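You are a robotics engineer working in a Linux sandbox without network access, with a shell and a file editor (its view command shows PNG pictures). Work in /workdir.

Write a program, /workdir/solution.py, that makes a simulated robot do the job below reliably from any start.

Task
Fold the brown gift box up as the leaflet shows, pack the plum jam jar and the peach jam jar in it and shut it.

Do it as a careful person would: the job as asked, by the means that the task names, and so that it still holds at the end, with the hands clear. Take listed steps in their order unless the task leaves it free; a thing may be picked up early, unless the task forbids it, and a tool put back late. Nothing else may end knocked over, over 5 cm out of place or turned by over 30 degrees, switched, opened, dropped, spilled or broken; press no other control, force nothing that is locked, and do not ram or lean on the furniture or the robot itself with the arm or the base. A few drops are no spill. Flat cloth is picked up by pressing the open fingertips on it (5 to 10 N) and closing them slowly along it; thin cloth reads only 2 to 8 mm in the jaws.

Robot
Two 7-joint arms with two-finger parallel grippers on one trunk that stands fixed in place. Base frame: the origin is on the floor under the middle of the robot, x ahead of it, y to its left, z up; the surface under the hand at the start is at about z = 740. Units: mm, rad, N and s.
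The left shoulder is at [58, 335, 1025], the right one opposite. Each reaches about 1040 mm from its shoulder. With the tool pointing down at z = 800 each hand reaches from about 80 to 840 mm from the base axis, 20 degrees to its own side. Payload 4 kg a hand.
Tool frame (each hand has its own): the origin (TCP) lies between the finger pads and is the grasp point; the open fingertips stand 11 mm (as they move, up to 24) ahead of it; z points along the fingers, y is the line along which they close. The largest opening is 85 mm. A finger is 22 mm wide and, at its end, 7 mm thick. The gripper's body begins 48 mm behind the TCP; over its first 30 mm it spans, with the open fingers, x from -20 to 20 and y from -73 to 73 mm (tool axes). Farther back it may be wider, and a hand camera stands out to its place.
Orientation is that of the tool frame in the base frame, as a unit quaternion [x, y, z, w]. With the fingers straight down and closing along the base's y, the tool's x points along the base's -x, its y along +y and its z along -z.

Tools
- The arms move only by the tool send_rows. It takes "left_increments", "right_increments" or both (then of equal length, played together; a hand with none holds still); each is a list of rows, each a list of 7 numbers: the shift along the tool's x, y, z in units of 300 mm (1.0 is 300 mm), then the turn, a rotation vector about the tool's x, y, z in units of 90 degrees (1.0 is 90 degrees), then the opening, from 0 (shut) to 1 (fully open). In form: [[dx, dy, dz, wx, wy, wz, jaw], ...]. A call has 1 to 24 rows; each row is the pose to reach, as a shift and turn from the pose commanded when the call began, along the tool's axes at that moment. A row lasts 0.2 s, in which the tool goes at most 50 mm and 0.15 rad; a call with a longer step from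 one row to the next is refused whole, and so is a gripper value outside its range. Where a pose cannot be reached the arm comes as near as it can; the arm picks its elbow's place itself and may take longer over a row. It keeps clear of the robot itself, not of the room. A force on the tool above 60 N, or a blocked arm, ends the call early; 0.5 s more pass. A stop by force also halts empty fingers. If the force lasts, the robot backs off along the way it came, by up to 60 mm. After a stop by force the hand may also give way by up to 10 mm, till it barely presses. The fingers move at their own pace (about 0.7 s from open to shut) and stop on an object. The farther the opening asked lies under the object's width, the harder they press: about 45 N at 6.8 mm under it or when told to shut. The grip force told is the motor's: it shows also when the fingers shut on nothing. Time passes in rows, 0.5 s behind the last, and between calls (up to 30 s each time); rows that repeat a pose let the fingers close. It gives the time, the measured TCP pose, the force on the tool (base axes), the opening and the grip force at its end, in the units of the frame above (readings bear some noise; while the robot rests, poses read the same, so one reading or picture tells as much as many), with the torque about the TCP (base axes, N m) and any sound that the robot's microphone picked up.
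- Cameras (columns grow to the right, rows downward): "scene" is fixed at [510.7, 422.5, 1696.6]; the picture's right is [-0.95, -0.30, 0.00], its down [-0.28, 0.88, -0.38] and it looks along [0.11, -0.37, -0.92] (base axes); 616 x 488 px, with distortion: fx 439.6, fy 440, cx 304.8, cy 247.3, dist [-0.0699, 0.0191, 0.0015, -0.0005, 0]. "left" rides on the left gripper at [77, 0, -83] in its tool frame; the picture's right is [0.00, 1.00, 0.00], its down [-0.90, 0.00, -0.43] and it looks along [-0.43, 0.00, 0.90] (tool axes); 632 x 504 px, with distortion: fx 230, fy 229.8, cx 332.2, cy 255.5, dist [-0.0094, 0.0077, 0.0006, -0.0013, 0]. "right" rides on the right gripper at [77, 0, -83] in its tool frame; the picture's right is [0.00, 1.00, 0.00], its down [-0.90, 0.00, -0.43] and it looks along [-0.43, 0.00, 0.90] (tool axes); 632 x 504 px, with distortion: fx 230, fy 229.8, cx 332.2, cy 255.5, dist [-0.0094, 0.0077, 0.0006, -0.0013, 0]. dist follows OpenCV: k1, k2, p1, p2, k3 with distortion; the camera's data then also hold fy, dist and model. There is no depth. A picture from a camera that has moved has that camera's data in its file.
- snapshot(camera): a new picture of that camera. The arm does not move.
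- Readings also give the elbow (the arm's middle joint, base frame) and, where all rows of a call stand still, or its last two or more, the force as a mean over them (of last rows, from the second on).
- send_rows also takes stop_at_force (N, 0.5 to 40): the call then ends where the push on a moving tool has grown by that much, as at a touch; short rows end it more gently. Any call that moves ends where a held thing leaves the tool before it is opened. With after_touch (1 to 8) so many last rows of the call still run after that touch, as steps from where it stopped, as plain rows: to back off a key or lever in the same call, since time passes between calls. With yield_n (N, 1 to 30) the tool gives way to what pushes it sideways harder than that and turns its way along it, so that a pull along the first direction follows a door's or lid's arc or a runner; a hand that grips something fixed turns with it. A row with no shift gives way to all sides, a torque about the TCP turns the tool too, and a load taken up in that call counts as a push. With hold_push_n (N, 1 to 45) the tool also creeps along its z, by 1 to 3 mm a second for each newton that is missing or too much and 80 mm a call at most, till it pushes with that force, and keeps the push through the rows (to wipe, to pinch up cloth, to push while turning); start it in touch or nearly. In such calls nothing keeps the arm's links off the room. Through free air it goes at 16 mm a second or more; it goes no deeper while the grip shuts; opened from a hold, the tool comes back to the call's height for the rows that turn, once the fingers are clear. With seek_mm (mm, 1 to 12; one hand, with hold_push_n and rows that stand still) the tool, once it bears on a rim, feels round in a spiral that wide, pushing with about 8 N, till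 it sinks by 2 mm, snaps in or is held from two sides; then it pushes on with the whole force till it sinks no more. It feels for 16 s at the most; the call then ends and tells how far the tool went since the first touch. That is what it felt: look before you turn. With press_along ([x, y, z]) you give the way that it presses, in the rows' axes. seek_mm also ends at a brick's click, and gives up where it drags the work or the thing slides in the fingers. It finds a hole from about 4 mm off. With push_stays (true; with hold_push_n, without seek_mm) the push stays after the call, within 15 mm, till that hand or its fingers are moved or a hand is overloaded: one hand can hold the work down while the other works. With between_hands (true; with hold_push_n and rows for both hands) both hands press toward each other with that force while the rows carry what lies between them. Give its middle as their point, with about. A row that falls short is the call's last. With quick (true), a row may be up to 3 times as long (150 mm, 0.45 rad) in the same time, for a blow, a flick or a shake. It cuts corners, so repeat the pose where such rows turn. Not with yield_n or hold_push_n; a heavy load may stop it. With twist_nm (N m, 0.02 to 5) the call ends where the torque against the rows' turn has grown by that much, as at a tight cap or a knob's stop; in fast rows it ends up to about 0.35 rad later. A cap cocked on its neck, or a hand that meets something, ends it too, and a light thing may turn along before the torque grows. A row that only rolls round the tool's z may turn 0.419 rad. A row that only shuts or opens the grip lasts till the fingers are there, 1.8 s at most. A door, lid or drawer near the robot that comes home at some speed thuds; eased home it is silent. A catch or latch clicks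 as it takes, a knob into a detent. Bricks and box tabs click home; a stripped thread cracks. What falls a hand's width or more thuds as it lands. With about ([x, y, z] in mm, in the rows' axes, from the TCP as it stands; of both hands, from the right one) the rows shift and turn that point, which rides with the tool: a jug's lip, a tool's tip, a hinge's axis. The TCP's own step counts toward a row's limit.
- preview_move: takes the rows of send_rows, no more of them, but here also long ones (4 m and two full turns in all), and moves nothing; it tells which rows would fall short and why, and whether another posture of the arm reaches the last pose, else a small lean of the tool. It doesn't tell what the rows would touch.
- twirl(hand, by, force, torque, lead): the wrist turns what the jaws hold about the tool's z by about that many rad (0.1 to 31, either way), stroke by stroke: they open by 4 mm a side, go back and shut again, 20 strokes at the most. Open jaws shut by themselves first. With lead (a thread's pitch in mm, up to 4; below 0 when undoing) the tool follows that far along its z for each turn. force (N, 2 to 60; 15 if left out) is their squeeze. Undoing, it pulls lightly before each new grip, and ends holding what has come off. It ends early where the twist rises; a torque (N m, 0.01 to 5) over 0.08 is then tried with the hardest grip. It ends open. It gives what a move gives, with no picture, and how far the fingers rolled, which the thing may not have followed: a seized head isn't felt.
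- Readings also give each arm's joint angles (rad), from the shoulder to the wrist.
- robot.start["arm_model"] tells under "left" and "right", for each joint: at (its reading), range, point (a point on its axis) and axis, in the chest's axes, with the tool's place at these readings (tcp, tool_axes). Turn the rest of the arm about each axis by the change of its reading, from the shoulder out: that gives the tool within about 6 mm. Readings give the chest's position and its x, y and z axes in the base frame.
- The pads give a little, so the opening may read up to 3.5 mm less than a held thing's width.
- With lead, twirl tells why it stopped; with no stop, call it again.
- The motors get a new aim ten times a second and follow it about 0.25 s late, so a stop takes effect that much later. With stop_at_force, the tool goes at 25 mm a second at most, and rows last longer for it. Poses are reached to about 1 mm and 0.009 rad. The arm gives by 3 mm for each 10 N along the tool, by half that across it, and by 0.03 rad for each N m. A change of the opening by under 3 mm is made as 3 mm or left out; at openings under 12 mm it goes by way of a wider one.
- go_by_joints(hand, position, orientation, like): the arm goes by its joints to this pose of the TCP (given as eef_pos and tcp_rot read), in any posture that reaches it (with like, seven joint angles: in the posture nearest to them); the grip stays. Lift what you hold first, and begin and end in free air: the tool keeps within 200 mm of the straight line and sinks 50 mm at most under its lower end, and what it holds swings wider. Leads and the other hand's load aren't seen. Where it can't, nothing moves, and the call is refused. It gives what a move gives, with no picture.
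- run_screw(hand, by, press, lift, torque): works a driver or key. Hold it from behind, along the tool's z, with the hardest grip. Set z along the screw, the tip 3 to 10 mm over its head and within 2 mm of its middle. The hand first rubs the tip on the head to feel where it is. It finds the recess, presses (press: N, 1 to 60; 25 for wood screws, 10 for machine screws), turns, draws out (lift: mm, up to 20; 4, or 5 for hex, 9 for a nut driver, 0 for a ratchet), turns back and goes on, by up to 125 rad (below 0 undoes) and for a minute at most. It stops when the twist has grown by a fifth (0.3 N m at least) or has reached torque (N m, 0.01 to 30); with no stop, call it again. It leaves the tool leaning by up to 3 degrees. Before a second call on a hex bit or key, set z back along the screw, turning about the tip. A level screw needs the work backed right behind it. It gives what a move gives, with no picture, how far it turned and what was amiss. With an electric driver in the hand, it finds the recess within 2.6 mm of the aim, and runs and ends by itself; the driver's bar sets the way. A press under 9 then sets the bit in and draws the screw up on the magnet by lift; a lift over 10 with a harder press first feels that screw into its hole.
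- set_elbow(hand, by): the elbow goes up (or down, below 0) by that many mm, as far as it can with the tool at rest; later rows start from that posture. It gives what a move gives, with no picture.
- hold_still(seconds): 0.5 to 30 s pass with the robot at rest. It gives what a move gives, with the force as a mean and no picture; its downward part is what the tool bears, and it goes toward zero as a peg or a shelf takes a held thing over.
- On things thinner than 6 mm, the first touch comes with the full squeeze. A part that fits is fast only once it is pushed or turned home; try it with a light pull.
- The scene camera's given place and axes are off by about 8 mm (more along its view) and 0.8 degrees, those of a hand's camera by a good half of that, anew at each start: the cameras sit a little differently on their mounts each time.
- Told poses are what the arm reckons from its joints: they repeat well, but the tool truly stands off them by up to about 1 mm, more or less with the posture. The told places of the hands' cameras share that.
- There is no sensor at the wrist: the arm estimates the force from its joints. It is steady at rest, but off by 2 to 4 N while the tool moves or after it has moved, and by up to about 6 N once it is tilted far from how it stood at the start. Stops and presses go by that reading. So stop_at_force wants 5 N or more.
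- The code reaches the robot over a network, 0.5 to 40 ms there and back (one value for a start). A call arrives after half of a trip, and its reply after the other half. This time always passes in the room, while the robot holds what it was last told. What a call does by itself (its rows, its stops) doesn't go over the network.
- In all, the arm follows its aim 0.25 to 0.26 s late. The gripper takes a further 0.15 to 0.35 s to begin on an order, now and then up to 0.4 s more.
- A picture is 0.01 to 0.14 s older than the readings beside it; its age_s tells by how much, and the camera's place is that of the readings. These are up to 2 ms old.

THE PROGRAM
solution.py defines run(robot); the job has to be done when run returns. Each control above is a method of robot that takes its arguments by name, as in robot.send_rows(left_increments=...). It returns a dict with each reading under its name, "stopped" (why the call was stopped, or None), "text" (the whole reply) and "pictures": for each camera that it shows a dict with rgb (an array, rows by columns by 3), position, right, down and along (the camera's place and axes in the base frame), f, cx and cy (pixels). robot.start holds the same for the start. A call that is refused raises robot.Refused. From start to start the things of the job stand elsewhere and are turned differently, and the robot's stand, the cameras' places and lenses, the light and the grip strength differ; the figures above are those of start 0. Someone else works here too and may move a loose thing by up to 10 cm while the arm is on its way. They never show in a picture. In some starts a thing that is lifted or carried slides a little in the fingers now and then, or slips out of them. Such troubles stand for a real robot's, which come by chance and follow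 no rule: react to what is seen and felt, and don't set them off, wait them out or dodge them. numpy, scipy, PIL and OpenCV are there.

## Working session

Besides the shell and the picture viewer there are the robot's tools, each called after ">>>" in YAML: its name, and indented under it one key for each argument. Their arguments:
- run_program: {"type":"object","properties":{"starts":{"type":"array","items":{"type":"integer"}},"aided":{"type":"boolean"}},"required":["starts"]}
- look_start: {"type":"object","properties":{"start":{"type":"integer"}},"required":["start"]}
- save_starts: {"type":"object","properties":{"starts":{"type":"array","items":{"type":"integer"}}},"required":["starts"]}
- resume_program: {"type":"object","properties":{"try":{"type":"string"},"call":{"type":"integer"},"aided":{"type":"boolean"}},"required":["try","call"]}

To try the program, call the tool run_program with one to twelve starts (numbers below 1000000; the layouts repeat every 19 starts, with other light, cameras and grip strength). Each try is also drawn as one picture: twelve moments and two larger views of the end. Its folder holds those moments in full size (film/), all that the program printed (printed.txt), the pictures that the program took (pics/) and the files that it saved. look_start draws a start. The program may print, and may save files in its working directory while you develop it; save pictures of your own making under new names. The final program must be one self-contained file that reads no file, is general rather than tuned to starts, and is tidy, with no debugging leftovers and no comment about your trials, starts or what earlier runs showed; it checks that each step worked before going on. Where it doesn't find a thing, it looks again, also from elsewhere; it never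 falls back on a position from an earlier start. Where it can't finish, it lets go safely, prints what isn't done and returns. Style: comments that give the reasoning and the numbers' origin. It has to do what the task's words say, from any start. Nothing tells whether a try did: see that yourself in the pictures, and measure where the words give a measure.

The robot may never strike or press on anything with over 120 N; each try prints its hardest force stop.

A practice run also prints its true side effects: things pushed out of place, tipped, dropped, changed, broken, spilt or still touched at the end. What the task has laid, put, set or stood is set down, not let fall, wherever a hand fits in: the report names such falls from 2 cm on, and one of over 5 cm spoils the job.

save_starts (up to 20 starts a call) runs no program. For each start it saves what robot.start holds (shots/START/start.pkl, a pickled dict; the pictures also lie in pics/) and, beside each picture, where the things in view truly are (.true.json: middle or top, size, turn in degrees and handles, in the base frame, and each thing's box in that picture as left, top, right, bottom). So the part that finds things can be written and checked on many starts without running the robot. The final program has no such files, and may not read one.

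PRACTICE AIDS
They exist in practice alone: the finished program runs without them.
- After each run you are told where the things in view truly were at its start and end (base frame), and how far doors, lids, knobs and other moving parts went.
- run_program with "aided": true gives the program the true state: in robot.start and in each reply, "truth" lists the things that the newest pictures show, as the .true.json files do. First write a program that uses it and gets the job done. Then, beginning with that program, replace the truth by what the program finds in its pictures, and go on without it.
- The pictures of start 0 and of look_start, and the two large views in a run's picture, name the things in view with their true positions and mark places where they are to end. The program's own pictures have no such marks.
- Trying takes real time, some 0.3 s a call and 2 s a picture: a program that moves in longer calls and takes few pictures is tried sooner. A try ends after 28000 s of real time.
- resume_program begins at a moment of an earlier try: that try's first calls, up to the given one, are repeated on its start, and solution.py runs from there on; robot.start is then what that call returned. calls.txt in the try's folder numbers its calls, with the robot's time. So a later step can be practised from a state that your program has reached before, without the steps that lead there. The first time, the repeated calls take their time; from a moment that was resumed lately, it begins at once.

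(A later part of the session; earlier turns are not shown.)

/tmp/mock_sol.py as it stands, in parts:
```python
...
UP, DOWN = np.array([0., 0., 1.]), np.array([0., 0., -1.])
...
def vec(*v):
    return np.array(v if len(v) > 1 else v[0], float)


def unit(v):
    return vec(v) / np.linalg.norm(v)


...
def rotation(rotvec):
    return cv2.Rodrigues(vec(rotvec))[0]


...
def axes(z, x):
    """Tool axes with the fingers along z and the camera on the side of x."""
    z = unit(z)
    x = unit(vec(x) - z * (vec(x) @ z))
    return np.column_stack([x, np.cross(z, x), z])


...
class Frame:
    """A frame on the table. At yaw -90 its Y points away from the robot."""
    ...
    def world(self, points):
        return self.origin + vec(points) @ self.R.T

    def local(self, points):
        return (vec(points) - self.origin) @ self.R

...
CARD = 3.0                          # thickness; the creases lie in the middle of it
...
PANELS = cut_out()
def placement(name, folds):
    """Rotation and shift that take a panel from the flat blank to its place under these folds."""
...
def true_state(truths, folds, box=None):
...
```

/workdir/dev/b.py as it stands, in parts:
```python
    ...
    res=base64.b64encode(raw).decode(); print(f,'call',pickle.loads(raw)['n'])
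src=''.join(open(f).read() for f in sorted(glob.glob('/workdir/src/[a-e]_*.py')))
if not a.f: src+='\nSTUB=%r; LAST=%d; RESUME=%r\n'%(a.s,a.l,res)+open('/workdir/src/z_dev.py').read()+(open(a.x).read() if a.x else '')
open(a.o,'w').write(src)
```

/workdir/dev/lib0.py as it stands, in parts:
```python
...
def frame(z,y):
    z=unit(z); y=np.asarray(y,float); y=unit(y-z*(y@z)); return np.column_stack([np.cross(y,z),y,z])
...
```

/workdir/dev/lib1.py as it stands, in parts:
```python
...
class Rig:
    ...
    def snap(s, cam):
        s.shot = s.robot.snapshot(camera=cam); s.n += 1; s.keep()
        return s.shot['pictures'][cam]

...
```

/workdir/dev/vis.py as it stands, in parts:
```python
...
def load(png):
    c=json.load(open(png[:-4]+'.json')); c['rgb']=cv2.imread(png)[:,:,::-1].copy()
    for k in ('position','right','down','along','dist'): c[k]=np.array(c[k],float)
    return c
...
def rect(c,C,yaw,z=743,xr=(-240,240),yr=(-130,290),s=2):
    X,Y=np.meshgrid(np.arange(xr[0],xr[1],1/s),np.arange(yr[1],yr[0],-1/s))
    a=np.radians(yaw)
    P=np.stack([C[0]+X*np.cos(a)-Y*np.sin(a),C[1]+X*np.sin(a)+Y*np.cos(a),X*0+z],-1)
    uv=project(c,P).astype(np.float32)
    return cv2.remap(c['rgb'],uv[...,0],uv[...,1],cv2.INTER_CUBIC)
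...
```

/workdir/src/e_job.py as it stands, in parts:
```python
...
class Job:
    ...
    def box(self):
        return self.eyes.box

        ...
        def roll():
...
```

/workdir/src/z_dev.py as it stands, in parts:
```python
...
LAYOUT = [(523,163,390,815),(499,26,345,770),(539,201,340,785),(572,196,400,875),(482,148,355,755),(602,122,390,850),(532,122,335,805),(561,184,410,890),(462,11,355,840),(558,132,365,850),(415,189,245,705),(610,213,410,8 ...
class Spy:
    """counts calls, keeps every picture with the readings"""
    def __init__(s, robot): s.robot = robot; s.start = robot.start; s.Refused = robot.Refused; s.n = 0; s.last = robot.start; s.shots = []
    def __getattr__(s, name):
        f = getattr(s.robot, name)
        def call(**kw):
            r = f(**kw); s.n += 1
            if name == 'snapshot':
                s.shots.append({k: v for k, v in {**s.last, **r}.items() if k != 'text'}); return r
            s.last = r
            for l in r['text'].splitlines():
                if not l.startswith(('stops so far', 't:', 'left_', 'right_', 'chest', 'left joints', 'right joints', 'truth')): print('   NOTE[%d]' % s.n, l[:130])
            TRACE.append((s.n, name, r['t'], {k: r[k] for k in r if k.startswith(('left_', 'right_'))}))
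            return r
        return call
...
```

View /workdir/view/a.png

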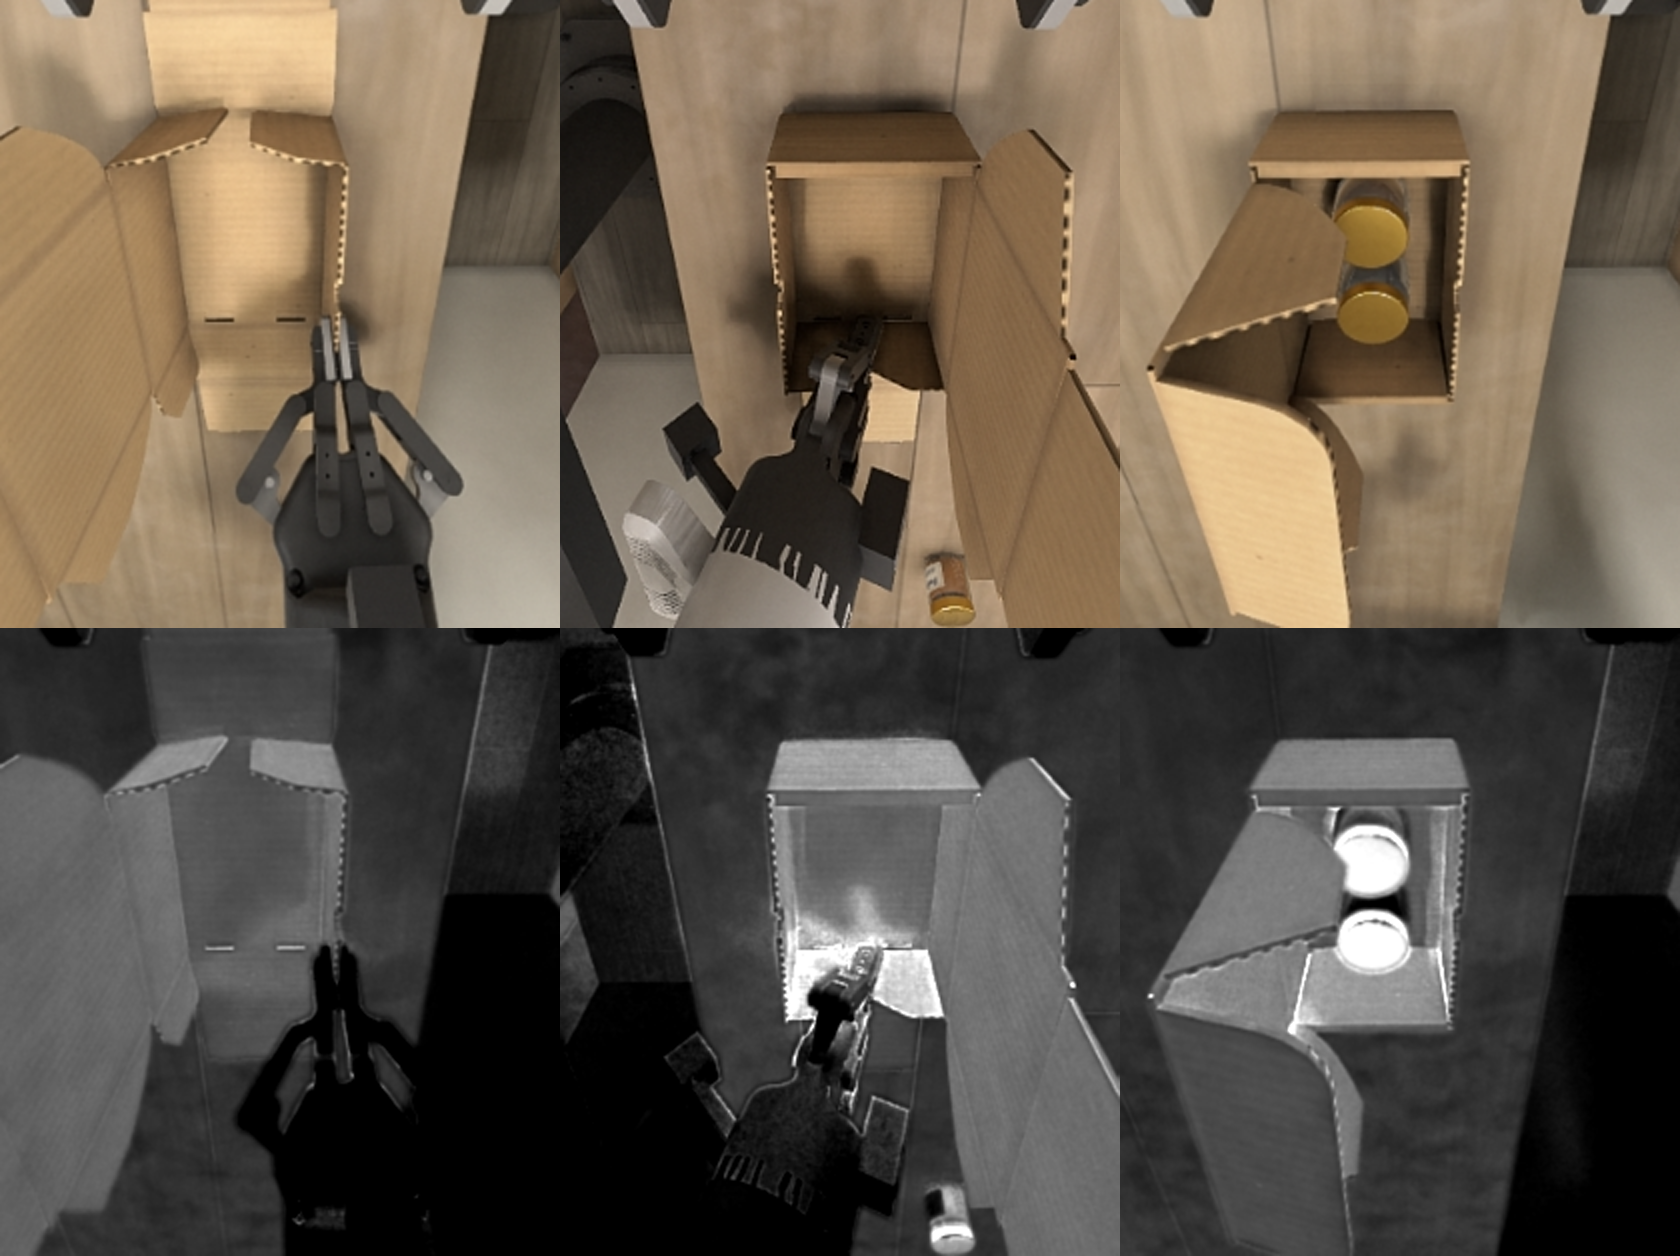

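```bash
cd /workdir && cat > src/c_fit.py <<'E'
# --------------------------------------------------------------- fitting the box to pictures

class View:
    """A picture freed of lens distortion, in two channels: tan, log(red / blue), and light,
    log(brightness). Steps in them do not depend on a camera's gain or colour cast. `mount` is
    how the camera sits off its told place: a shift and a turn (degrees) in its own axes."""

    def __init__(self, camera, picture, mounts):
        self.camera, self.mounts = camera, mounts
        self.K = vec([picture['f'], 0, picture['cx']],
                     [0, picture.get('fy', picture['f']), picture['cy']], [0, 0, 1])
        self.told = vec(picture['position']), vec([picture[k] for k in ('right', 'down', 'along')]).T
        rgb = cv2.undistort(np.float32(picture['rgb']), self.K, vec(picture.get('dist', [0] * 5)))
        self.rgb = cv2.GaussianBlur(rgb, (0, 0), 0.7) + 4
        self.channels = np.log(np.dstack([self.rgb[..., 0] / self.rgb[..., 2], self.rgb.mean(2)]))

    def place(self):
        (position, R), mount = self.told, self.mounts[self.camera]
        return position + R @ mount[:3], R @ rotation(np.radians(mount[3:]))

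    def project(self, points):
        position, R = self.place()
        p = (points - position) @ (R @ self.K.T)
        return p[..., :2] / np.maximum(p[..., 2:], 1e-3)

    def read(self, pixels, image=None):
        """Values at a table of pixels; not a number outside the picture."""
        return cv2.remap(self.channels if image is None else image, np.float32(pixels), None,
                         cv2.INTER_LINEAR, borderValue=(np.nan,) * 4)


class Outline:
    """Points 6 mm apart round all panels of the flat blank, and the panels' borders."""

    def __init__(self):
        rows, self.borders = [], np.zeros((len(PANELS), 10, 3))
        for k, (_, _, _, corners) in enumerate(PANELS.values()):
            corners = vec(corners)
            for i, (a, b) in enumerate(zip(corners, np.roll(corners, -1, 0))):
                out = unit((b - a)[::-1] * (1, -1))
                out *= np.sign(out @ (a - corners.mean(0)))
                self.borders[k, i] = *out, -out @ a
                n = int(np.linalg.norm(b - a) / 6)
                rows += [(k, *(a + (b - a) * (j + 1) / (n + 1)), *out) for j in range(n)]
        rows = vec(rows)
        self.panel = rows[:, 0].astype(int)
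        self.points = np.c_[rows[:, 1:3], np.full(len(rows), CARD / 2)]
        self.outward = np.c_[rows[:, 3:], np.zeros(len(rows))]


OUTLINE = Outline()


def placements(box, folds):
    """Rotations and shifts of all panels, in the base frame."""
    Rs, shifts = zip(*[placement(name, folds) for name in PANELS])
    return box.R @ vec(Rs), box.world(shifts)


def placed(places, panel, points):
    return np.einsum('nij,nj->ni', places[0][panel], points) + places[1][panel]


class Edges:
    """The points of the outline at which a camera ought to see a step, and that step."""

    def __init__(self, view, places):
        Rs, shifts = places
        eye, panel = view.place()[0], OUTLINE.panel
        eyes = np.einsum('pji,pj->pi', Rs, eye - shifts) - CARD / 2 * UP
        facing = np.sign(eyes[:, 2])

        def first_hit(offset):
            """The panel that is seen beside each point, or -1."""
            rays = (placed(places, panel, OUTLINE.points + offset * OUTLINE.outward) - eye) @ Rs
            depth = -eyes[:, None, 2] / (rays[..., 2] + 1e-9)
            hits = eyes[:, None] + depth[..., None] * rays + UP
            within = (OUTLINE.borders @ hits.transpose(0, 2, 1)).max(1) <= 0
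            depth = np.where(within & (depth > 0), depth, np.inf)
            return np.where(np.isfinite(depth.min(0)), depth.argmin(0), -1)

        # Against the table, card that faces up is lighter and a little more tan; upright card is
        # darker and much more tan.
        upness = np.clip(facing * Rs[:, 2, 2], 0, 1)[:, None]
        looks = np.vstack([UPRIGHT_CARD + upness * (LEVEL_CARD - UPRIGHT_CARD), [0, 0]])
        step = looks[panel] - looks[first_hit(2.0)]
        strength = np.linalg.norm(step / SPREAD, axis=1)
        slant = np.abs(eyes[panel, 2]) / np.linalg.norm(eyes[panel] - OUTLINE.points, axis=1)
        keep = (first_hit(-2.0) == panel) & (strength > 1) & (slant > 0.06)
        self.view, self.panel = view, panel[keep]
        self.points = (OUTLINE.points + CARD / 2 * facing[panel, None] * UP)[keep]
        self.weights = (step / SPREAD ** 2)[keep] / strength[keep, None] ** 2
        self.pixels = self.project(places)
        outward = OUTLINE.outward[keep]
        along, out = [view.project(placed(places, self.panel, self.points + d)) - self.pixels
                      for d in (np.cross(outward, UP), outward)]
        across = along[:, ::-1] * (1, -1)
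        across *= np.sign((across * out).sum(1, keepdims=True))
        self.across = across / (np.linalg.norm(across, axis=1, keepdims=True) + 1e-9)

    def project(self, places):
        return self.view.project(placed(places, self.panel, self.points))

    def response(self, pixels, width, image=None):
        """The step across `pixels` (any number of sets of them), as a share of the one foreseen."""
        inner, outer = [self.view.read(pixels + s * width * self.across, image) for s in (-1, 1)]
        return np.nan_to_num(((inner - outer) * self.weights).sum(-1))

    def support(self, width):
        return np.clip(self.response(self.pixels[None], width)[0], -0.3, 0.8) - 0.2

    def match(self, reach):
        """Looks across each point for its step. Gives the pixels found, and how sure they are."""
        offsets = np.arange(-reach, reach + 0.1, 0.25)[:, None]
        response = self.response(self.pixels + offsets[..., None] * self.across, 1.0)
        best = (np.minimum(response, 1 + 0.1 * response) * np.exp(-0.5 * (offsets / reach) ** 2)).argmax(0)
        near = np.abs(offsets - offsets[best, 0]) <= 1.5
        best = np.where(near, response, -9).argmax(0)
        peak = response.max(0, where=near, initial=0)
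        mass = np.clip(response - 0.7 * peak, 0, None) * (np.abs(offsets - offsets[best, 0]) <= 1.5) + 1e-12
        found = (mass * offsets).sum(0) / mass.sum(0)
        sure = np.clip((peak - 0.15) / 0.3, 0, 1) * (np.abs(offsets[best, 0]) < reach)
        return self.pixels + found[:, None] * self.across, sure


LEVEL_CARD, UPRIGHT_CARD, SPREAD = vec(0.2, 0.22), vec(0.5, -0.35), vec(0.1, 0.2)
E
cat > dev/v.py <<'E'
import glob,pickle,time,sys,os
for f in sorted(glob.glob('/workdir/src/[a-e]_*.py')): exec(compile(open(f).read(),f,'exec'))
np.set_printoptions(suppress=True, linewidth=220, precision=2)
_z=open('/workdir/src/z_dev.py').read(); exec(_z[:_z.index('class Spy')])
def looks(run): return [(int(f[-7:-4]),pickle.load(open(f,'rb'))) for f in sorted(glob.glob('/workdir/runs/%s/look_*.pkl'%run))]
def views_of(L,mounts): return [View(c,p,mounts) for s in L['shots'] for c,p in s['pictures'].items()]
def zero(): return {c:np.zeros(6) for c in ('left','right','scene')}
def draw(view,box,folds,crop=None,s=2,reach=3,tag=''):
    im=cv2.resize(np.clip(view.rgb[...,::-1]-4,0,255).astype(np.uint8),None,fx=s,fy=s,interpolation=cv2.INTER_CUBIC)
    e=Edges(view,placements(box,folds)); sup=e.support(1.5)
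    for p,u in zip(e.pixels,sup): cv2.circle(im,tuple(np.int32((p+.5)*s*16-8)),20,(0,200,0) if u>0.1 else (0,0,255),-1,cv2.LINE_AA,4)
    if view.camera!='scene': im=im[::-1,::-1]
    if crop: im=im[crop[0]*s:crop[1]*s,crop[2]*s:crop[3]*s]
    im=im.copy(); cv2.putText(im,tag,(5,20),0,0.6,(255,0,0),2)
    return im
def sheet(ims,cols,out='/workdir/view/a.png'):
    h=max(i.shape[0] for i in ims); w=max(i.shape[1] for i in ims)
    ims=[cv2.copyMakeBorder(i,0,h-i.shape[0],0,w-i.shape[1],0) for i in ims]
    while len(ims)%cols: ims.append(ims[0]*0)
    cv2.imwrite(out,np.vstack([np.hstack(ims[i:i+cols]) for i in range(0,len(ims),cols)]))
E
cat > dev/v1.py <<'E'
exec(open('/workdir/dev/v.py').read())
for run in ('048_start1','048_start10'):
    Ls=looks(run); mounts=zero()
    # calibrate against the truth
    data=[(v,placements(Frame(*L['box']),L['folds'])) for n,L in Ls[:4] if n<30 for v in views_of(L,mounts)]
    for reach in (14,8,4,2,2):
        E=[(Edges(v,p),p) for v,p in data]; M=[e.match(reach) for e,p in E]
        def res(x):
            for k,c in enumerate(mounts): mounts[c]=x[6*k:6*k+6]
            return np.concatenate([((e.project(p)-m)*e.across).sum(1)*s for (e,p),(m,s) in zip(E,M)]+[x/np.tile([5,5,5,.45,.45,.45],3)*.3])
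        f=least_squares(res,np.concatenate(list(mounts.values())),loss='cauchy',f_scale=reach/4); res(f.x)
    print(run,mounts)
    for (e,p),(m,s) in zip(E,M):
        r=((e.project(p)-m)*e.across).sum(1); print(e.view.camera,len(r),(s>.5).sum(),'mean %.2f sd %.2f'%(r[s>.5].mean(),r[s>.5].std()))
    pickle.dump(mounts,open('/tmp/m_%s.pkl'%run,'wb'))
t=time.time(); [Edges(*data[0]) for _ in range(20)]; print((time.time()-t)/20)
t=time.time(); [placements(Frame(0,0),{}) for _ in range(20)]; print((time.time()-t)/20)
E
python3 dev/v1.py
```

```text
048_start1 {'left': array([ 1. , -1. ,  9.3, -0.1, -0.3, -0.1]), 'right': array([ 0.3, -2.2, 14.6,  0.2,  0.3,  0.3]), 'scene': array([-0.5, 35.4, -4. ,  2.4,  0.3,  0.4])}
left 259 14 mean -0.93 sd 0.67
right 259 12 mean -0.53 sd 0.62
scene 259 110 mean -0.09 sd 0.31
scene 259 152 mean -0.06 sd 0.38
right 259 20 mean -0.27 sd 0.76
left 259 79 mean -0.33 sd 0.48
left 259 47 mean -0.21 sd 0.74
right 259 23 mean -0.16 sd 0.94
left 259 76 mean -0.23 sd 0.56
right 259 34 mean -0.32 sd 0.35
left 259 64 mean -0.02 sd 0.61
right 259 28 mean -0.45 sd 0.41
048_start10 {'left': array([ 4.6, -2.4,  8.7,  0.2, -0.1,  0.1]), 'right': array([-1.9,  3.7,  0.9,  0.8,  0.4,  0.1]), 'scene': array([-5.6,  9.1,  6.8,  1.1, -0.2,  0.2])}
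left 259 57 mean -0.74 sd 0.41
right 259 25 mean -0.66 sd 0.61
scene 259 70 mean -0.12 sd 0.29
scene 259 100 mean -0.17 sd 0.30
right 259 28 mean -0.92 sd 0.65
left 259 51 mean -0.25 sd 0.69
left 259 37 mean -0.56 sd 0.71
right 259 41 mean -0.12 sd 0.36
left 259 67 mean -0.39 sd 0.48
right 259 28 mean 0.13 sd 0.59
0.0011766910552978515
0.00048527717590332033
```

```bash
cd /workdir && cat > dev/v2.py <<'E'
exec(open('/workdir/dev/v.py').read())
n,L=looks('048_start1')[3]; mounts=zero()
V=views_of(L,mounts)
sheet([draw(v,Frame(*L['box']),L['folds'],(110,430,60,560)) for v in V],2)
v=V[0]; e=Edges(v,placements(Frame(*L['box']),L['folds']))
for w in (8,):
    a,b=[v.read((e.pixels+s*w*e.across)[None])[0] for s in (-1,1)]
    print(np.nanmedian(a,0),np.nanmedian(b,0),np.nanmedian(a-b,0), e.weights[0])
E
python3 dev/v2.py
```

```text
[0.4 5.3] [0.4 5. ] [0.1 0.2] [3.8 1.1]
```

View /workdir/view/a.png

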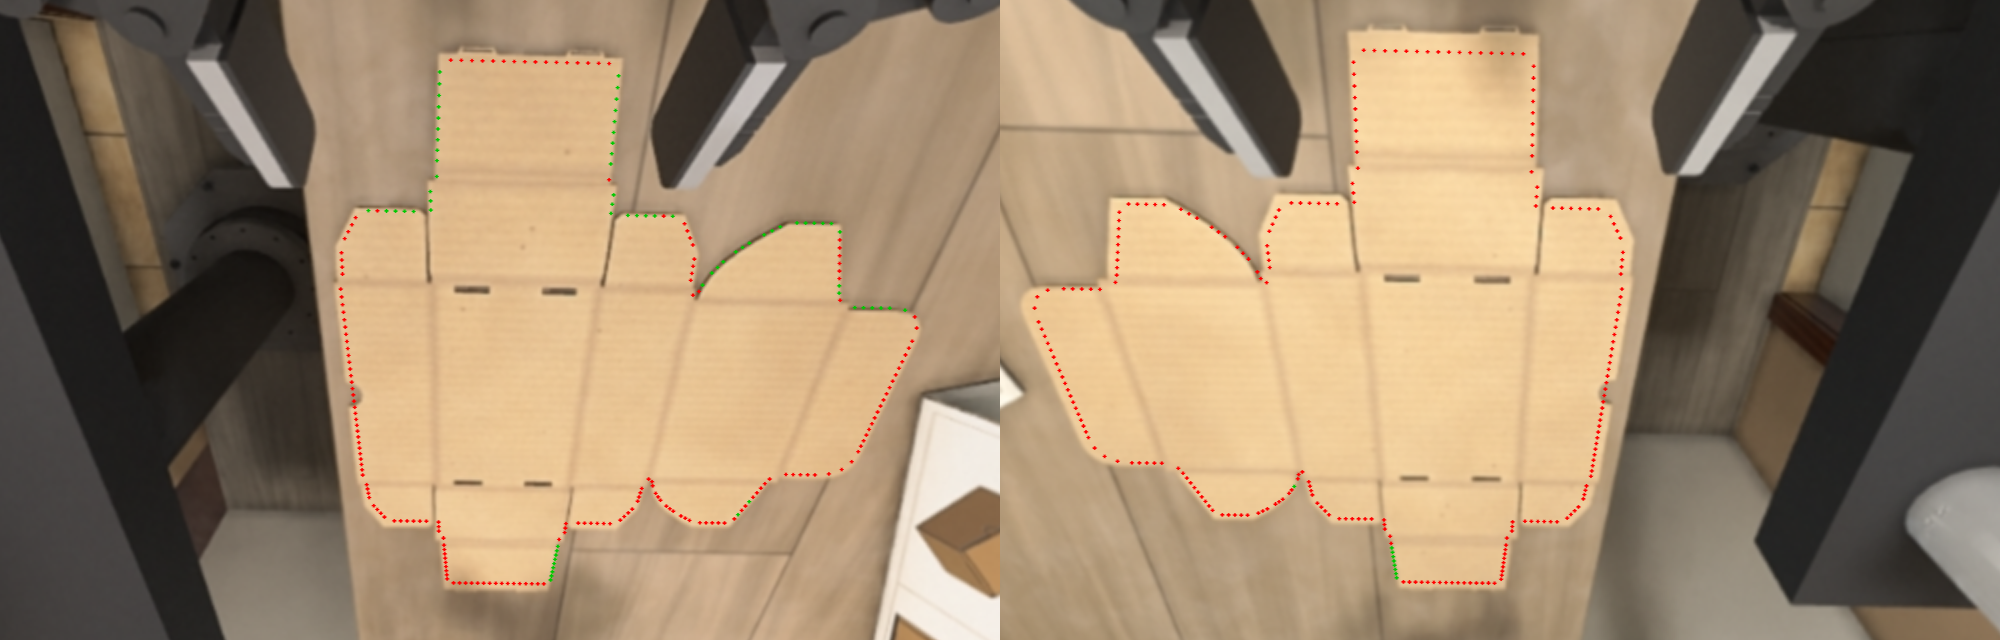

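```bash
cd /workdir && echo "np.set_printoptions(precision=2)" >> dev/v.py && cat > dev/v3.py <<'E'
exec(open('/workdir/dev/v.py').read())
import json
for k in range(38):
    S=pickle.load(open('/workdir/shots/%d/start.pkl'%k,'rb')); T=json.load(open('/workdir/shots/%d/pics/000_scene.true.json'%k))['things']
    box,_,_=true_state([T],{}); out=''
    if box is None: continue
    for c,p in S['pictures'].items():
        v=View(c,p,zero()); e=Edges(v,placements(box,{}))
        a,b=[v.read((e.pixels+s*(7 if c!='scene' else 6)*e.across)[None])[0] for s in (-1,1)]
        ok=np.isfinite(a[:,0]+b[:,0])&(a[:,0]>.25)&(b[:,0]>.2)
        out+=' %s n%3d wood %s step %s |'%(c[0],ok.sum(),np.median(b[ok],0),np.median((a-b)[ok],0)) if ok.sum()>20 else ' -'
    print(k,out)
E
python3 dev/v3.py
```

```text
0  s n210 wood [0.37 5.  ] step [0.07 0.12] | r n155 wood [0.36 4.99] step [0.09 0.23] | l n 39 wood [0.21 4.86] step [0.08 0.18] |
1  s n234 wood [0.37 4.78] step [0.11 0.2 ] | r n175 wood [0.37 5.06] step [0.08 0.23] | l n250 wood [0.38 4.88] step [0.08 0.23] |
2  s n251 wood [0.42 4.84] step [0.09 0.2 ] | r n161 wood [0.44 4.92] step [0.08 0.26] | l n243 wood [0.38 4.82] step [0.1  0.24] |
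3  s n234 wood [0.33 4.8 ] step [0.11 0.19] | r n141 wood [0.3  5.03] step [0.08 0.19] | l n232 wood [0.31 4.96] step [0.09 0.23] |
4  s n215 wood [0.26 4.66] step [0.12 0.22] | r n144 wood [0.3  4.95] step [0.1  0.24] | l n210 wood [0.35 4.81] step [0.08 0.18] |
5  s n259 wood [0.48 4.74] step [0.07 0.14] | r n240 wood [0.42 5.01] step [0.08 0.18] | l n227 wood [0.36 5.06] step [0.09 0.21] |
6  s n259 wood [0.52 4.87] step [0.04 0.06] | r n238 wood [0.4  5.02] step [0.07 0.22] | l n253 wood [0.45 4.99] step [0.09 0.23] |
7  s n247 wood [0.32 4.83] step [0.08 0.15] | r n186 wood [0.29 4.91] step [0.1  0.23] | l n255 wood [0.35 5.01] step [0.09 0.18] |
8  s n184 wood [0.35 4.87] step [0.12 0.19] | r n163 wood [0.32 4.95] step [0.1  0.21] | l n223 wood [0.32 5.  ] step [0.1  0.17] |
9  s n243 wood [0.38 4.74] step [0.07 0.1 ] | r n184 wood [0.34 4.78] step [0.1  0.21] | l n242 wood [0.37 4.86] step [0.09 0.22] |
10  s n235 wood [0.39 4.85] step [0.08 0.19] | r n157 wood [0.4  4.94] step [0.1  0.23] | l n259 wood [0.38 4.88] step [0.09 0.21] |
11  s n210 wood [0.34 4.77] step [0.11 0.21] | r n200 wood [0.32 5.25] step [0.02 0.14] | l n173 wood [0.28 5.17] step [0.02 0.21] |
12  s n223 wood [0.36 4.71] step [0.11 0.18] | r n173 wood [0.27 5.27] step [0.02 0.15] | l n235 wood [0.33 5.18] step [0.05 0.18] |
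13  s n208 wood [0.23 4.73] step [0.09 0.19] | r n152 wood [0.28 5.01] step [0.07 0.17] | l n245 wood [0.31 5.03] step [0.1  0.21] |
14  s n229 wood [0.36 4.77] step [0.11 0.19] | r n196 wood [0.3  4.92] step [0.09 0.24] | l n242 wood [0.33 5.18] step [0.06 0.18] |
15  s n257 wood [0.38 4.75] step [0.11 0.19] | r n218 wood [0.37 5.09] step [0.06 0.17] | l n240 wood [0.34 4.98] step [0.09 0.21] |
16  s n241 wood [0.35 4.76] step [0.02 0.01] | r n168 wood [0.33 4.81] step [0.07 0.23] | l n248 wood [0.41 4.78] step [0.11 0.23] |
17  s n239 wood [0.28 4.76] step [0.1  0.15] | r n170 wood [0.33 4.95] step [0.07 0.18] | l n259 wood [0.37 4.77] step [0.1 0.2] |
18  s n226 wood [0.42 4.91] step [0.05 0.05] | r n173 wood [0.39 5.01] step [0.08 0.23] | l n236 wood [0.38 4.84] step [0.09 0.23] |
19  s n259 wood [0.39 4.91] step [0.02 0.06] | r n149 wood [0.41 4.94] step [0.09 0.23] | l n236 wood [0.41 5.05] step [0.09 0.24] |
20  s n246 wood [0.42 4.83] step [0.1  0.21] | r n200 wood [0.41 4.96] step [0.08 0.25] | l n246 wood [0.38 4.74] step [0.1  0.23] |
21  s n259 wood [0.41 4.74] step [0.1  0.15] | r n138 wood [0.39 4.82] step [0.1  0.23] | l n242 wood [0.35 4.84] step [0.11 0.24] |
22  s n255 wood [0.44 4.74] step [0.11 0.23] | r n201 wood [0.41 4.82] step [0.1  0.24] | l n259 wood [0.44 4.91] step [0.08 0.21] |
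23  s n256 wood [0.42 4.71] step [0.09 0.2 ] | r n218 wood [0.37 4.86] step [0.1  0.24] | l n251 wood [0.46 5.02] step [0.1  0.22] |
24  s n259 wood [0.6  4.83] step [0.04 0.08] | r n177 wood [0.33 5.01] step [0.09 0.24] | l n236 wood [0.31 5.  ] step [0.09 0.24] |
25  s n243 wood [0.42 4.71] step [0.08 0.17] | r n229 wood [0.35 4.93] step [0.1  0.21] | l n257 wood [0.38 5.03] step [0.1  0.18] |
26  s n234 wood [0.4  4.85] step [0.07 0.13] | r n202 wood [0.41 5.07] step [0.07 0.21] | l n259 wood [0.52 5.17] step [-0.03  0.16] |
27  s n143 wood [0.23 4.68] step [0.14 0.21] | r n162 wood [0.27 4.91] step [0.11 0.24] | l n136 wood [0.21 4.98] step [0.09 0.23] |
28  s n225 wood [0.4  4.69] step [0.09 0.16] | r n223 wood [0.44 4.92] step [0.08 0.23] | l n240 wood [0.41 4.88] step [0.09 0.21] |
29  s n246 wood [0.39 4.86] step [0.12 0.2 ] | r n210 wood [0.46 4.74] step [0.1  0.24] | l n242 wood [0.44 4.75] step [0.11 0.23] |
30  s n257 wood [0.36 4.86] step [0.06 0.06] | r n157 wood [0.27 5.03] step [0.07 0.21] | l n 81 wood [0.23 5.12] step [0.1  0.16] |
31  s n207 wood [0.26 4.67] step [0.12 0.23] | r n153 wood [0.23 4.99] step [0.1  0.23] | l n221 wood [0.28 4.93] step [0.1 0.2] |
32  s n223 wood [0.28 4.73] step [0.13 0.2 ] | r n127 wood [0.23 4.87] step [0.09 0.2 ] | l n256 wood [0.45 4.96] step [0.1 0.2] |
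33  s n244 wood [0.38 4.87] step [0.02 0.01] | r n239 wood [0.4  5.04] step [0.09 0.23] | l n248 wood [0.38 5.03] step [0.09 0.21] |
34  s n249 wood [0.24 4.79] step [0.12 0.21] | r n207 wood [0.4  4.89] step [0.08 0.24] | l n236 wood [0.35 5.21] step [-0.01  0.21] |
35  s n238 wood [0.43 4.83] step [0.1 0.2] | r n239 wood [0.4  5.01] step [0.07 0.22] | l n237 wood [0.35 4.91] step [0.11 0.22] |
36  s n258 wood [0.36 4.87] step [0.09 0.18] | r n221 wood [0.34 4.9 ] step [0.1  0.22] | l n256 wood [0.36 4.92] step [0.1  0.22] |
37  s n252 wood [0.43 4.72] step [0.11 0.18] | r n134 wood [0.37 5.03] step [0.09 0.24] | l n258 wood [0.47 4.82] step [0.1  0.19] |
```

```bash
cd /workdir && sed -i 's/^LEVEL_CARD.*/LEVEL_CARD, UPRIGHT_CARD, SPREAD = vec(0.08, 0.22), vec(0.42, -0.35), vec(0.06, 0.12)/' src/c_fit.py && sed -i 's/for v in views_of(L,mounts)\]/for v in views_of(L,mounts) if v.camera!="scene"]/' dev/v1.py && python3 dev/v1.py && cat > dev/v2.py <<'E'
exec(open('/workdir/dev/v.py').read())
run='048_start1'; Ls=dict(looks(run)); mounts=pickle.load(open('/tmp/m_%s.pkl'%run,'rb'))
ims=[]
for n in (27,57,80,111,150,194):
    L=Ls[n]; v=views_of(L,mounts)[-1]; ims.append(draw(v,Frame(*L['box']),L['folds'],(120,504,130,460),tag=str(n)))
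sheet(ims,3)
E
python3 dev/v2.py
```

```text
048_start1 {'left': array([ 1.06, -0.39,  7.85, -0.06, -0.34, -0.17]), 'right': array([-0.04, -1.43, 12.97,  0.17,  0.34,  0.22]), 'scene': array([0., 0., 0., 0., 0., 0.])}
left 259 219 mean -0.15 sd 0.49
right 259 238 mean -0.15 sd 0.53
right 259 159 mean -0.21 sd 0.86
left 259 232 mean -0.13 sd 0.66
left 259 224 mean 0.02 sd 0.77
right 259 203 mean 0.16 sd 0.81
left 259 250 mean -0.09 sd 0.50
right 259 240 mean -0.43 sd 0.51
left 259 245 mean 0.04 sd 0.67
right 259 247 mean -0.15 sd 0.54
048_start10 {'left': array([ 4.64, -2.21,  7.85,  0.18, -0.11,  0.02]), 'right': array([-0.34,  1.8 ,  0.24,  0.4 ,  0.15,  0.08]), 'scene': array([0., 0., 0., 0., 0., 0.])}
left 259 254 mean -0.14 sd 0.45
right 259 158 mean -0.25 sd 0.52
right 259 124 mean -0.31 sd 0.86
left 259 251 mean -0.15 sd 0.55
left 259 224 mean 0.21 sd 0.80
right 259 243 mean -0.19 sd 0.58
left 259 252 mean -0.05 sd 0.54
right 259 248 mean -0.08 sd 0.75
0.0010802030563354492
0.00045071840286254884
```

View /workdir/view/a.png

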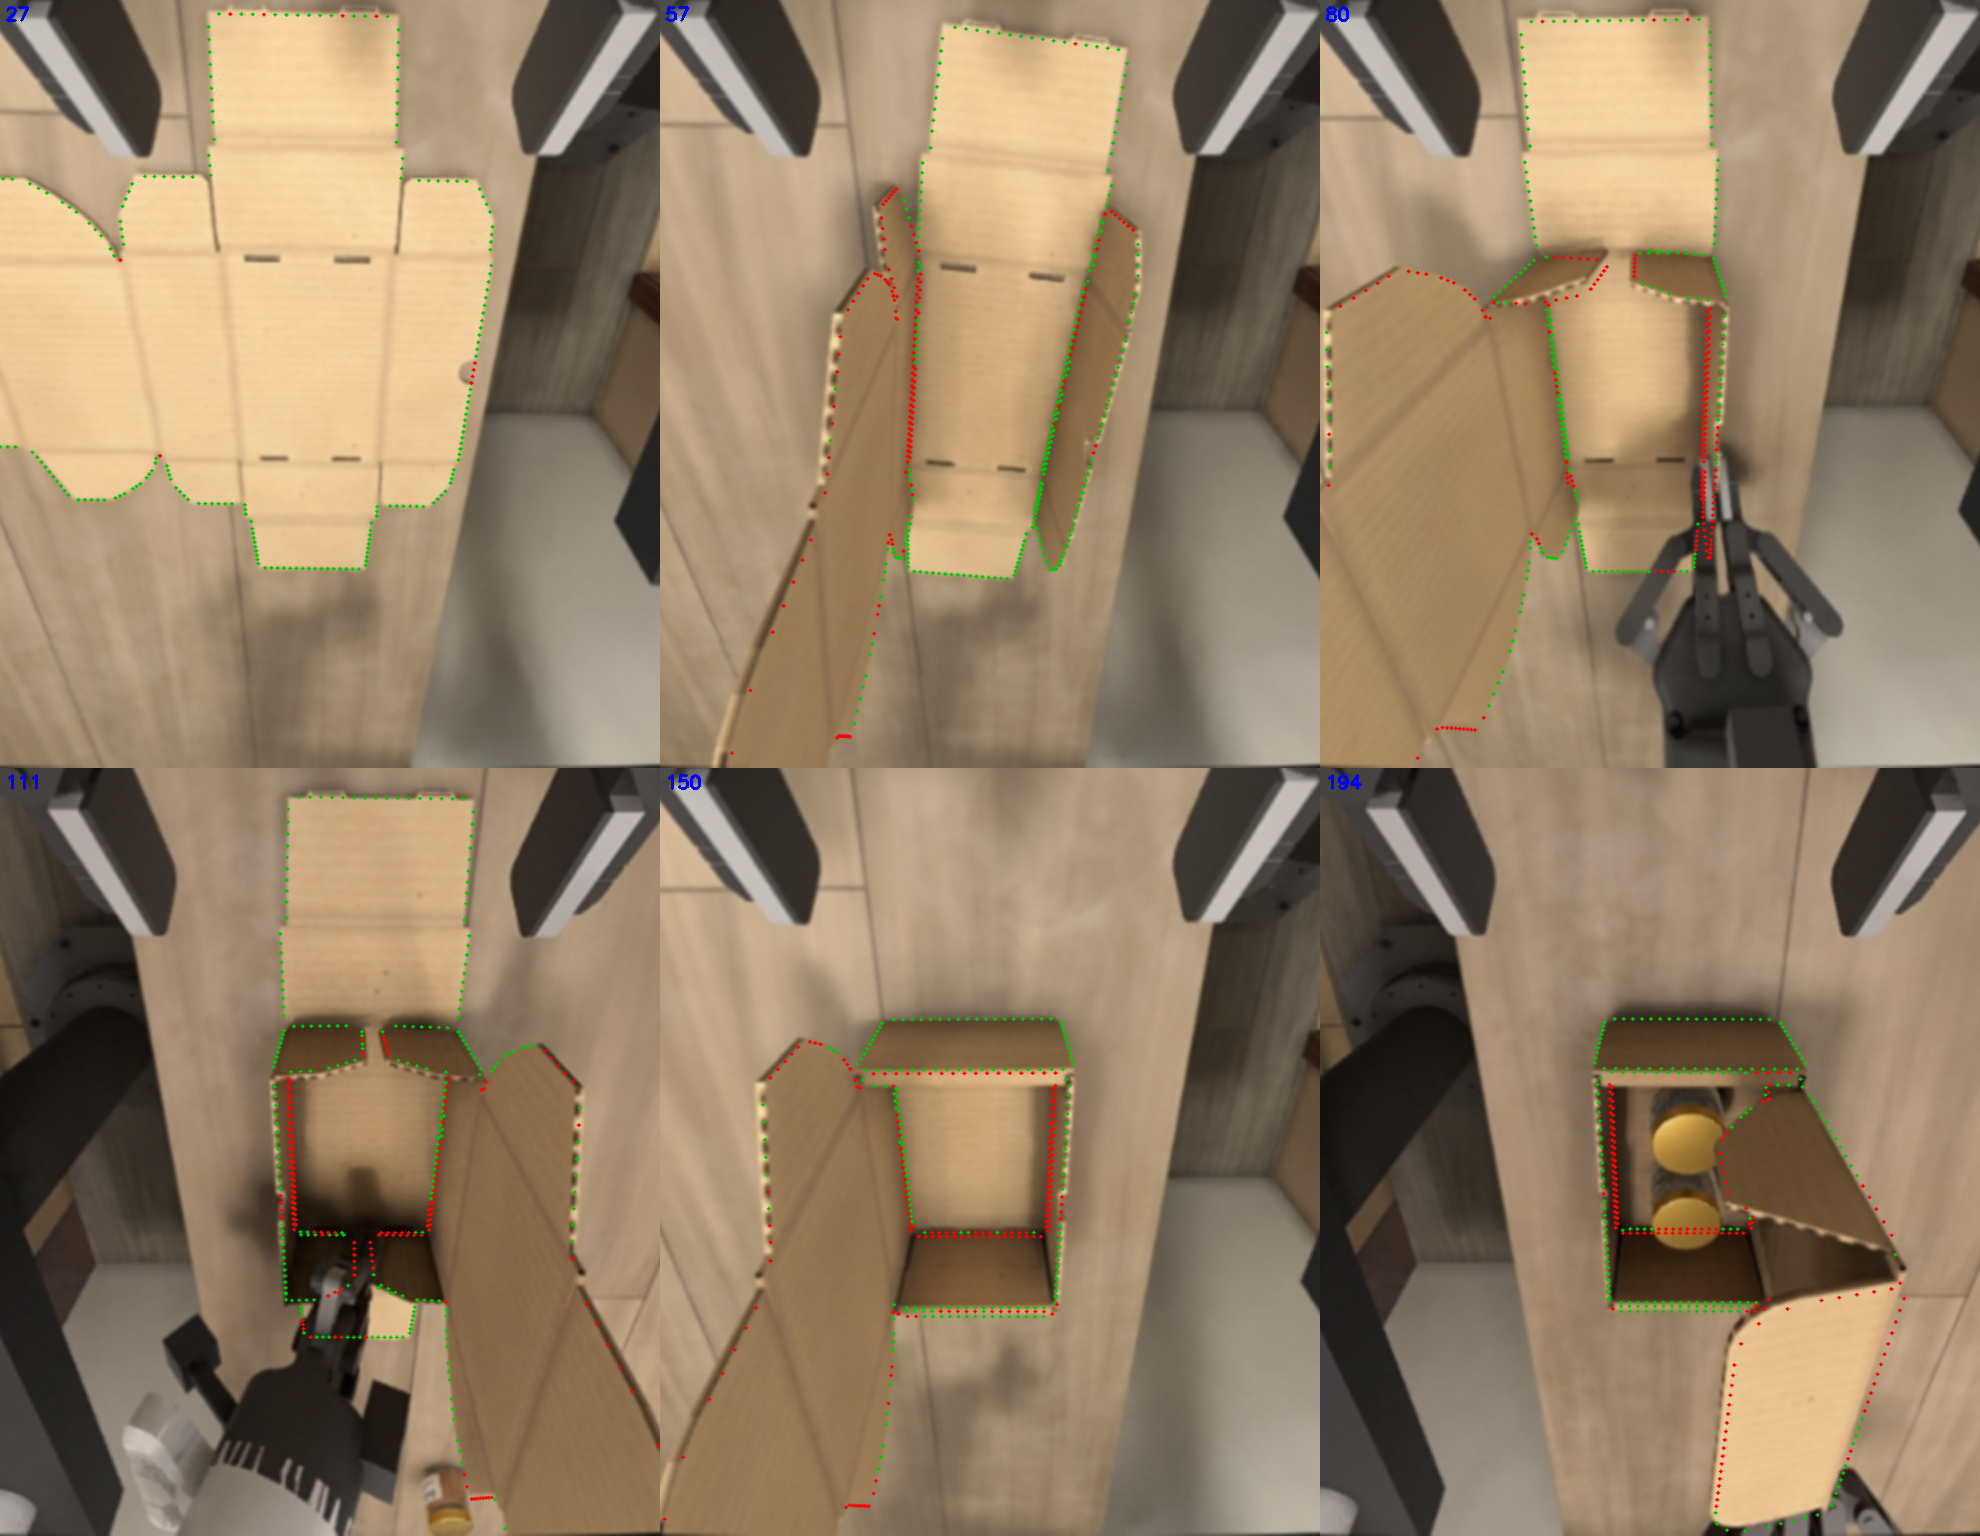

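```bash
cd /workdir && cat > dev/v4.py <<'E'
exec(open('/workdir/dev/v.py').read())
import collections
acc=collections.defaultdict(list); rect=[]
for run in ('048_start1','048_start10'):
    Ls=looks(run); mounts=pickle.load(open('/tmp/m_%s.pkl'%run,'rb'))
    for n,L in Ls[:4]:
        if n>30: continue
        for v in views_of(L,mounts):
            if v.camera=='scene': continue
            # free 6-dof per view
            v.mounts={v.camera:mounts[v.camera].copy()}; p=placements(Frame(*L['box']),{})
            for reach in (3,2):
                e=Edges(v,p); m,s=e.match(reach)
                def res(x):
                    v.mounts[v.camera]=x; return ((e.project(p)-m)*e.across).sum(1)*s
                f=least_squares(res,v.mounts[v.camera],loss='cauchy',f_scale=.5); res(f.x)
            r=-((e.project(p)-m)*e.across).sum(1)
            print(run,n,v.camera,f.x,'sd %.2f'%r[s>.5].std())
            B=Frame(*L['box']); eye=B.local(v.place()[0])
            idx=[np.argmin(np.abs(OUTLINE.points[:,:2]-q[:2]).sum(1)+1e3*(OUTLINE.panel!=k)) for q,k in zip(e.points,e.panel)]
            out=OUTLINE.outward[idx]; scale=((v.project(B.world(e.points+out))-e.pixels)*e.across).sum(1)
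            for i,k in enumerate(e.panel):
                if s[i]>.5 and scale[i]>.5:
                    nm=list(PANELS)[k]; kind=nm if isinstance(nm,str) else nm[0]; o=out[i]*(np.sign(e.points[i,0]) if abs(e.points[i,0])>50 else 1,1,1)
                    vis=out[i]@(eye-e.points[i])/eye[2]
                    acc[kind,round(o[0],1),round(o[1],1)].append((r[i]/scale[i],vis))
            X,Y=np.meshgrid(np.arange(-235,235,.25),np.arange(285,-125,-.25)); P=B.world(np.dstack([X,Y,X*0+3]))
            if n<=14 and n>8 or n==12: rect.append(v.read(v.project(P),v.rgb))
for k,a in sorted(acc.items()):
    a=vec(a); h=a[:,1]<0.1
    print(k,len(a),'hidden cut %.2f (%d)'%(np.median(a[h,0]) if h.any() else 9,h.sum()),'visible cut %.2f (%d)'%(np.median(a[~h,0]) if (~h).any() else 9,(~h).sum()))
im=np.nanmedian(vec(rect),0); im=np.clip(np.nan_to_num(im)[...,::-1]*1.1-20,0,255).astype(np.uint8).copy()
for nm,(_,_,_,o) in PANELS.items(): cv2.polylines(im,[np.int32((vec(o)*(1,-1)+(235,285))*4*16)],True,(255,0,0),1,cv2.LINE_AA,4)
cv2.imwrite('/workdir/view/a.png',im[:,860:])
E
python3 dev/v4.py 2>&1 | grep -v Warn
```

```text
048_start1 8 left [ 3.6  -2.72  8.47 -0.16 -0.57 -0.26] sd 0.37
048_start1 8 right [-0.66 -3.67 14.1   0.15  0.34  0.35] sd 0.40
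048_start1 8 right [ 4.41 -3.67 13.07 -0.16  0.07  0.42] sd 0.43
048_start1 8 left [ 0.87 -2.79  7.99 -0.44 -0.18 -0.17] sd 0.40
048_start1 14 left [ 3.39  1.25  7.83  0.27 -0.49 -0.19] sd 0.46
048_start1 14 right [-1.91 -1.15 13.81  0.33  0.26  0.26] sd 0.51
048_start1 21 left [ 2.69 -1.09  7.91 -0.25 -0.66 -0.14] sd 0.44
048_start1 21 right [-0.23 -2.91 14.3   0.01  0.37  0.26] sd 0.45
048_start1 27 left [ 2.33 -1.41  7.63 -0.3  -0.64 -0.13] sd 0.44
048_start1 27 right [ 0.03 -3.16 13.82  0.01  0.37  0.26] sd 0.42
048_start10 6 left [ 6.22 -2.65  8.64  0.23 -0.25  0.02] sd 0.39
048_start10 6 right [-3.68  0.16  1.94  0.42  0.24  0.32] sd 0.39
048_start10 6 right [ 1.73 -1.37 -1.17  0.21  0.03  0.18] sd 0.45
048_start10 6 left [ 3.26 -3.82  7.73 -0.03 -0.03  0.  ] sd 0.44
048_start10 11 left [ 5.81  0.84  8.62  0.65 -0.02 -0.02] sd 0.45
048_start10 11 right [-1.8   2.32  0.11  0.5   0.49  0.08] sd 0.47
048_start10 17 left [ 5.41 -2.07  8.76  0.17 -0.29 -0.03] sd 0.42
048_start10 17 right [-2.23  1.13  0.65  0.06  0.36  0.03] sd 0.42
048_start10 30 left [ 4.63 -1.89  9.15  0.15 -0.25  0.18] sd 0.48
048_start10 30 right [-2.79  1.14  0.58  0.03  0.52  0.21] sd 0.47
('back', np.float64(0.0), np.float64(1.0)) 30 hidden cut -1.34 (30) visible cut 9.00 (0)
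('back ear', np.float64(0.1), np.float64(1.0)) 152 hidden cut 0.72 (148) visible cut 0.99 (4)
('back ear', np.float64(0.5), np.float64(0.9)) 115 hidden cut 0.04 (103) visible cut 0.04 (12)
('back ear', np.float64(1.0), np.float64(0.0)) 131 hidden cut 0.54 (30) visible cut 0.20 (101)
('front', np.float64(-0.0), np.float64(-1.0)) 412 hidden cut 0.08 (412) visible cut 9.00 (0)
('front ear', np.float64(0.1), np.float64(-1.0)) 120 hidden cut 0.04 (120) visible cut 9.00 (0)
('front ear', np.float64(0.5), np.float64(-0.9)) 104 hidden cut -0.42 (96) visible cut -0.11 (8)
('front ear', np.float64(1.0), np.float64(-0.0)) 111 hidden cut 0.18 (24) visible cut 0.31 (87)
('inner', np.float64(0.1), np.float64(-1.0)) 312 hidden cut -0.20 (312) visible cut 9.00 (0)
('inner', np.float64(0.1), np.float64(1.0)) 324 hidden cut 0.06 (306) visible cut -0.04 (18)
('inner', np.float64(1.0), np.float64(0.0)) 329 hidden cut 0.21 (262) visible cut 0.56 (67)
('lid', np.float64(1.0), np.float64(-0.0)) 24 hidden cut 0.06 (7) visible cut -0.45 (17)
('outer', np.float64(0.0), np.float64(-1.0)) 110 hidden cut -0.00 (110) visible cut 9.00 (0)
('outer', np.float64(0.0), np.float64(1.0)) 114 hidden cut 0.20 (111) visible cut -0.19 (3)
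('top', np.float64(0.0), np.float64(-1.0)) 37 hidden cut -0.40 (37) visible cut 9.00 (0)
('top', np.float64(0.0), np.float64(1.0)) 38 hidden cut -0.02 (37) visible cut 0.95 (1)
('tuck', np.float64(0.0), np.float64(1.0)) 289 hidden cut 0.06 (289) visible cut 9.00 (0)
('tuck', np.float64(0.3), np.float64(1.0)) 24 hidden cut -0.18 (24) visible cut 9.00 (0)
('tuck', np.float64(0.7), np.float64(0.7)) 18 hidden cut -0.73 (18) visible cut 9.00 (0)
('tuck', np.float64(1.0), np.float64(-0.0)) 117 hidden cut 0.17 (37) visible cut -0.83 (80)
('tuck', np.float64(1.0), np.float64(0.3)) 23 hidden cut 0.09 (6) visible cut -0.77 (17)
('wing', np.float64(0.3), np.float64(-1.0)) 78 hidden cut 0.10 (16) visible cut 0.32 (62)
('wing', np.float64(0.3), np.float64(0.9)) 229 hidden cut -1.50 (220) visible cut -2.06 (9)
('wing', np.float64(0.6), np.float64(-0.8)) 117 hidden cut 0.75 (54) visible cut 0.33 (63)
('wing', np.float64(0.8), np.float64(-0.7)) 109 hidden cut 0.43 (51) visible cut -0.10 (58)
('wing', np.float64(0.8), np.float64(-0.5)) 88 hidden cut 0.75 (37) visible cut 0.14 (51)
('wing', np.float64(1.0), np.float64(0.0)) 112 hidden cut -0.32 (27) visible cut -0.93 (85)
```

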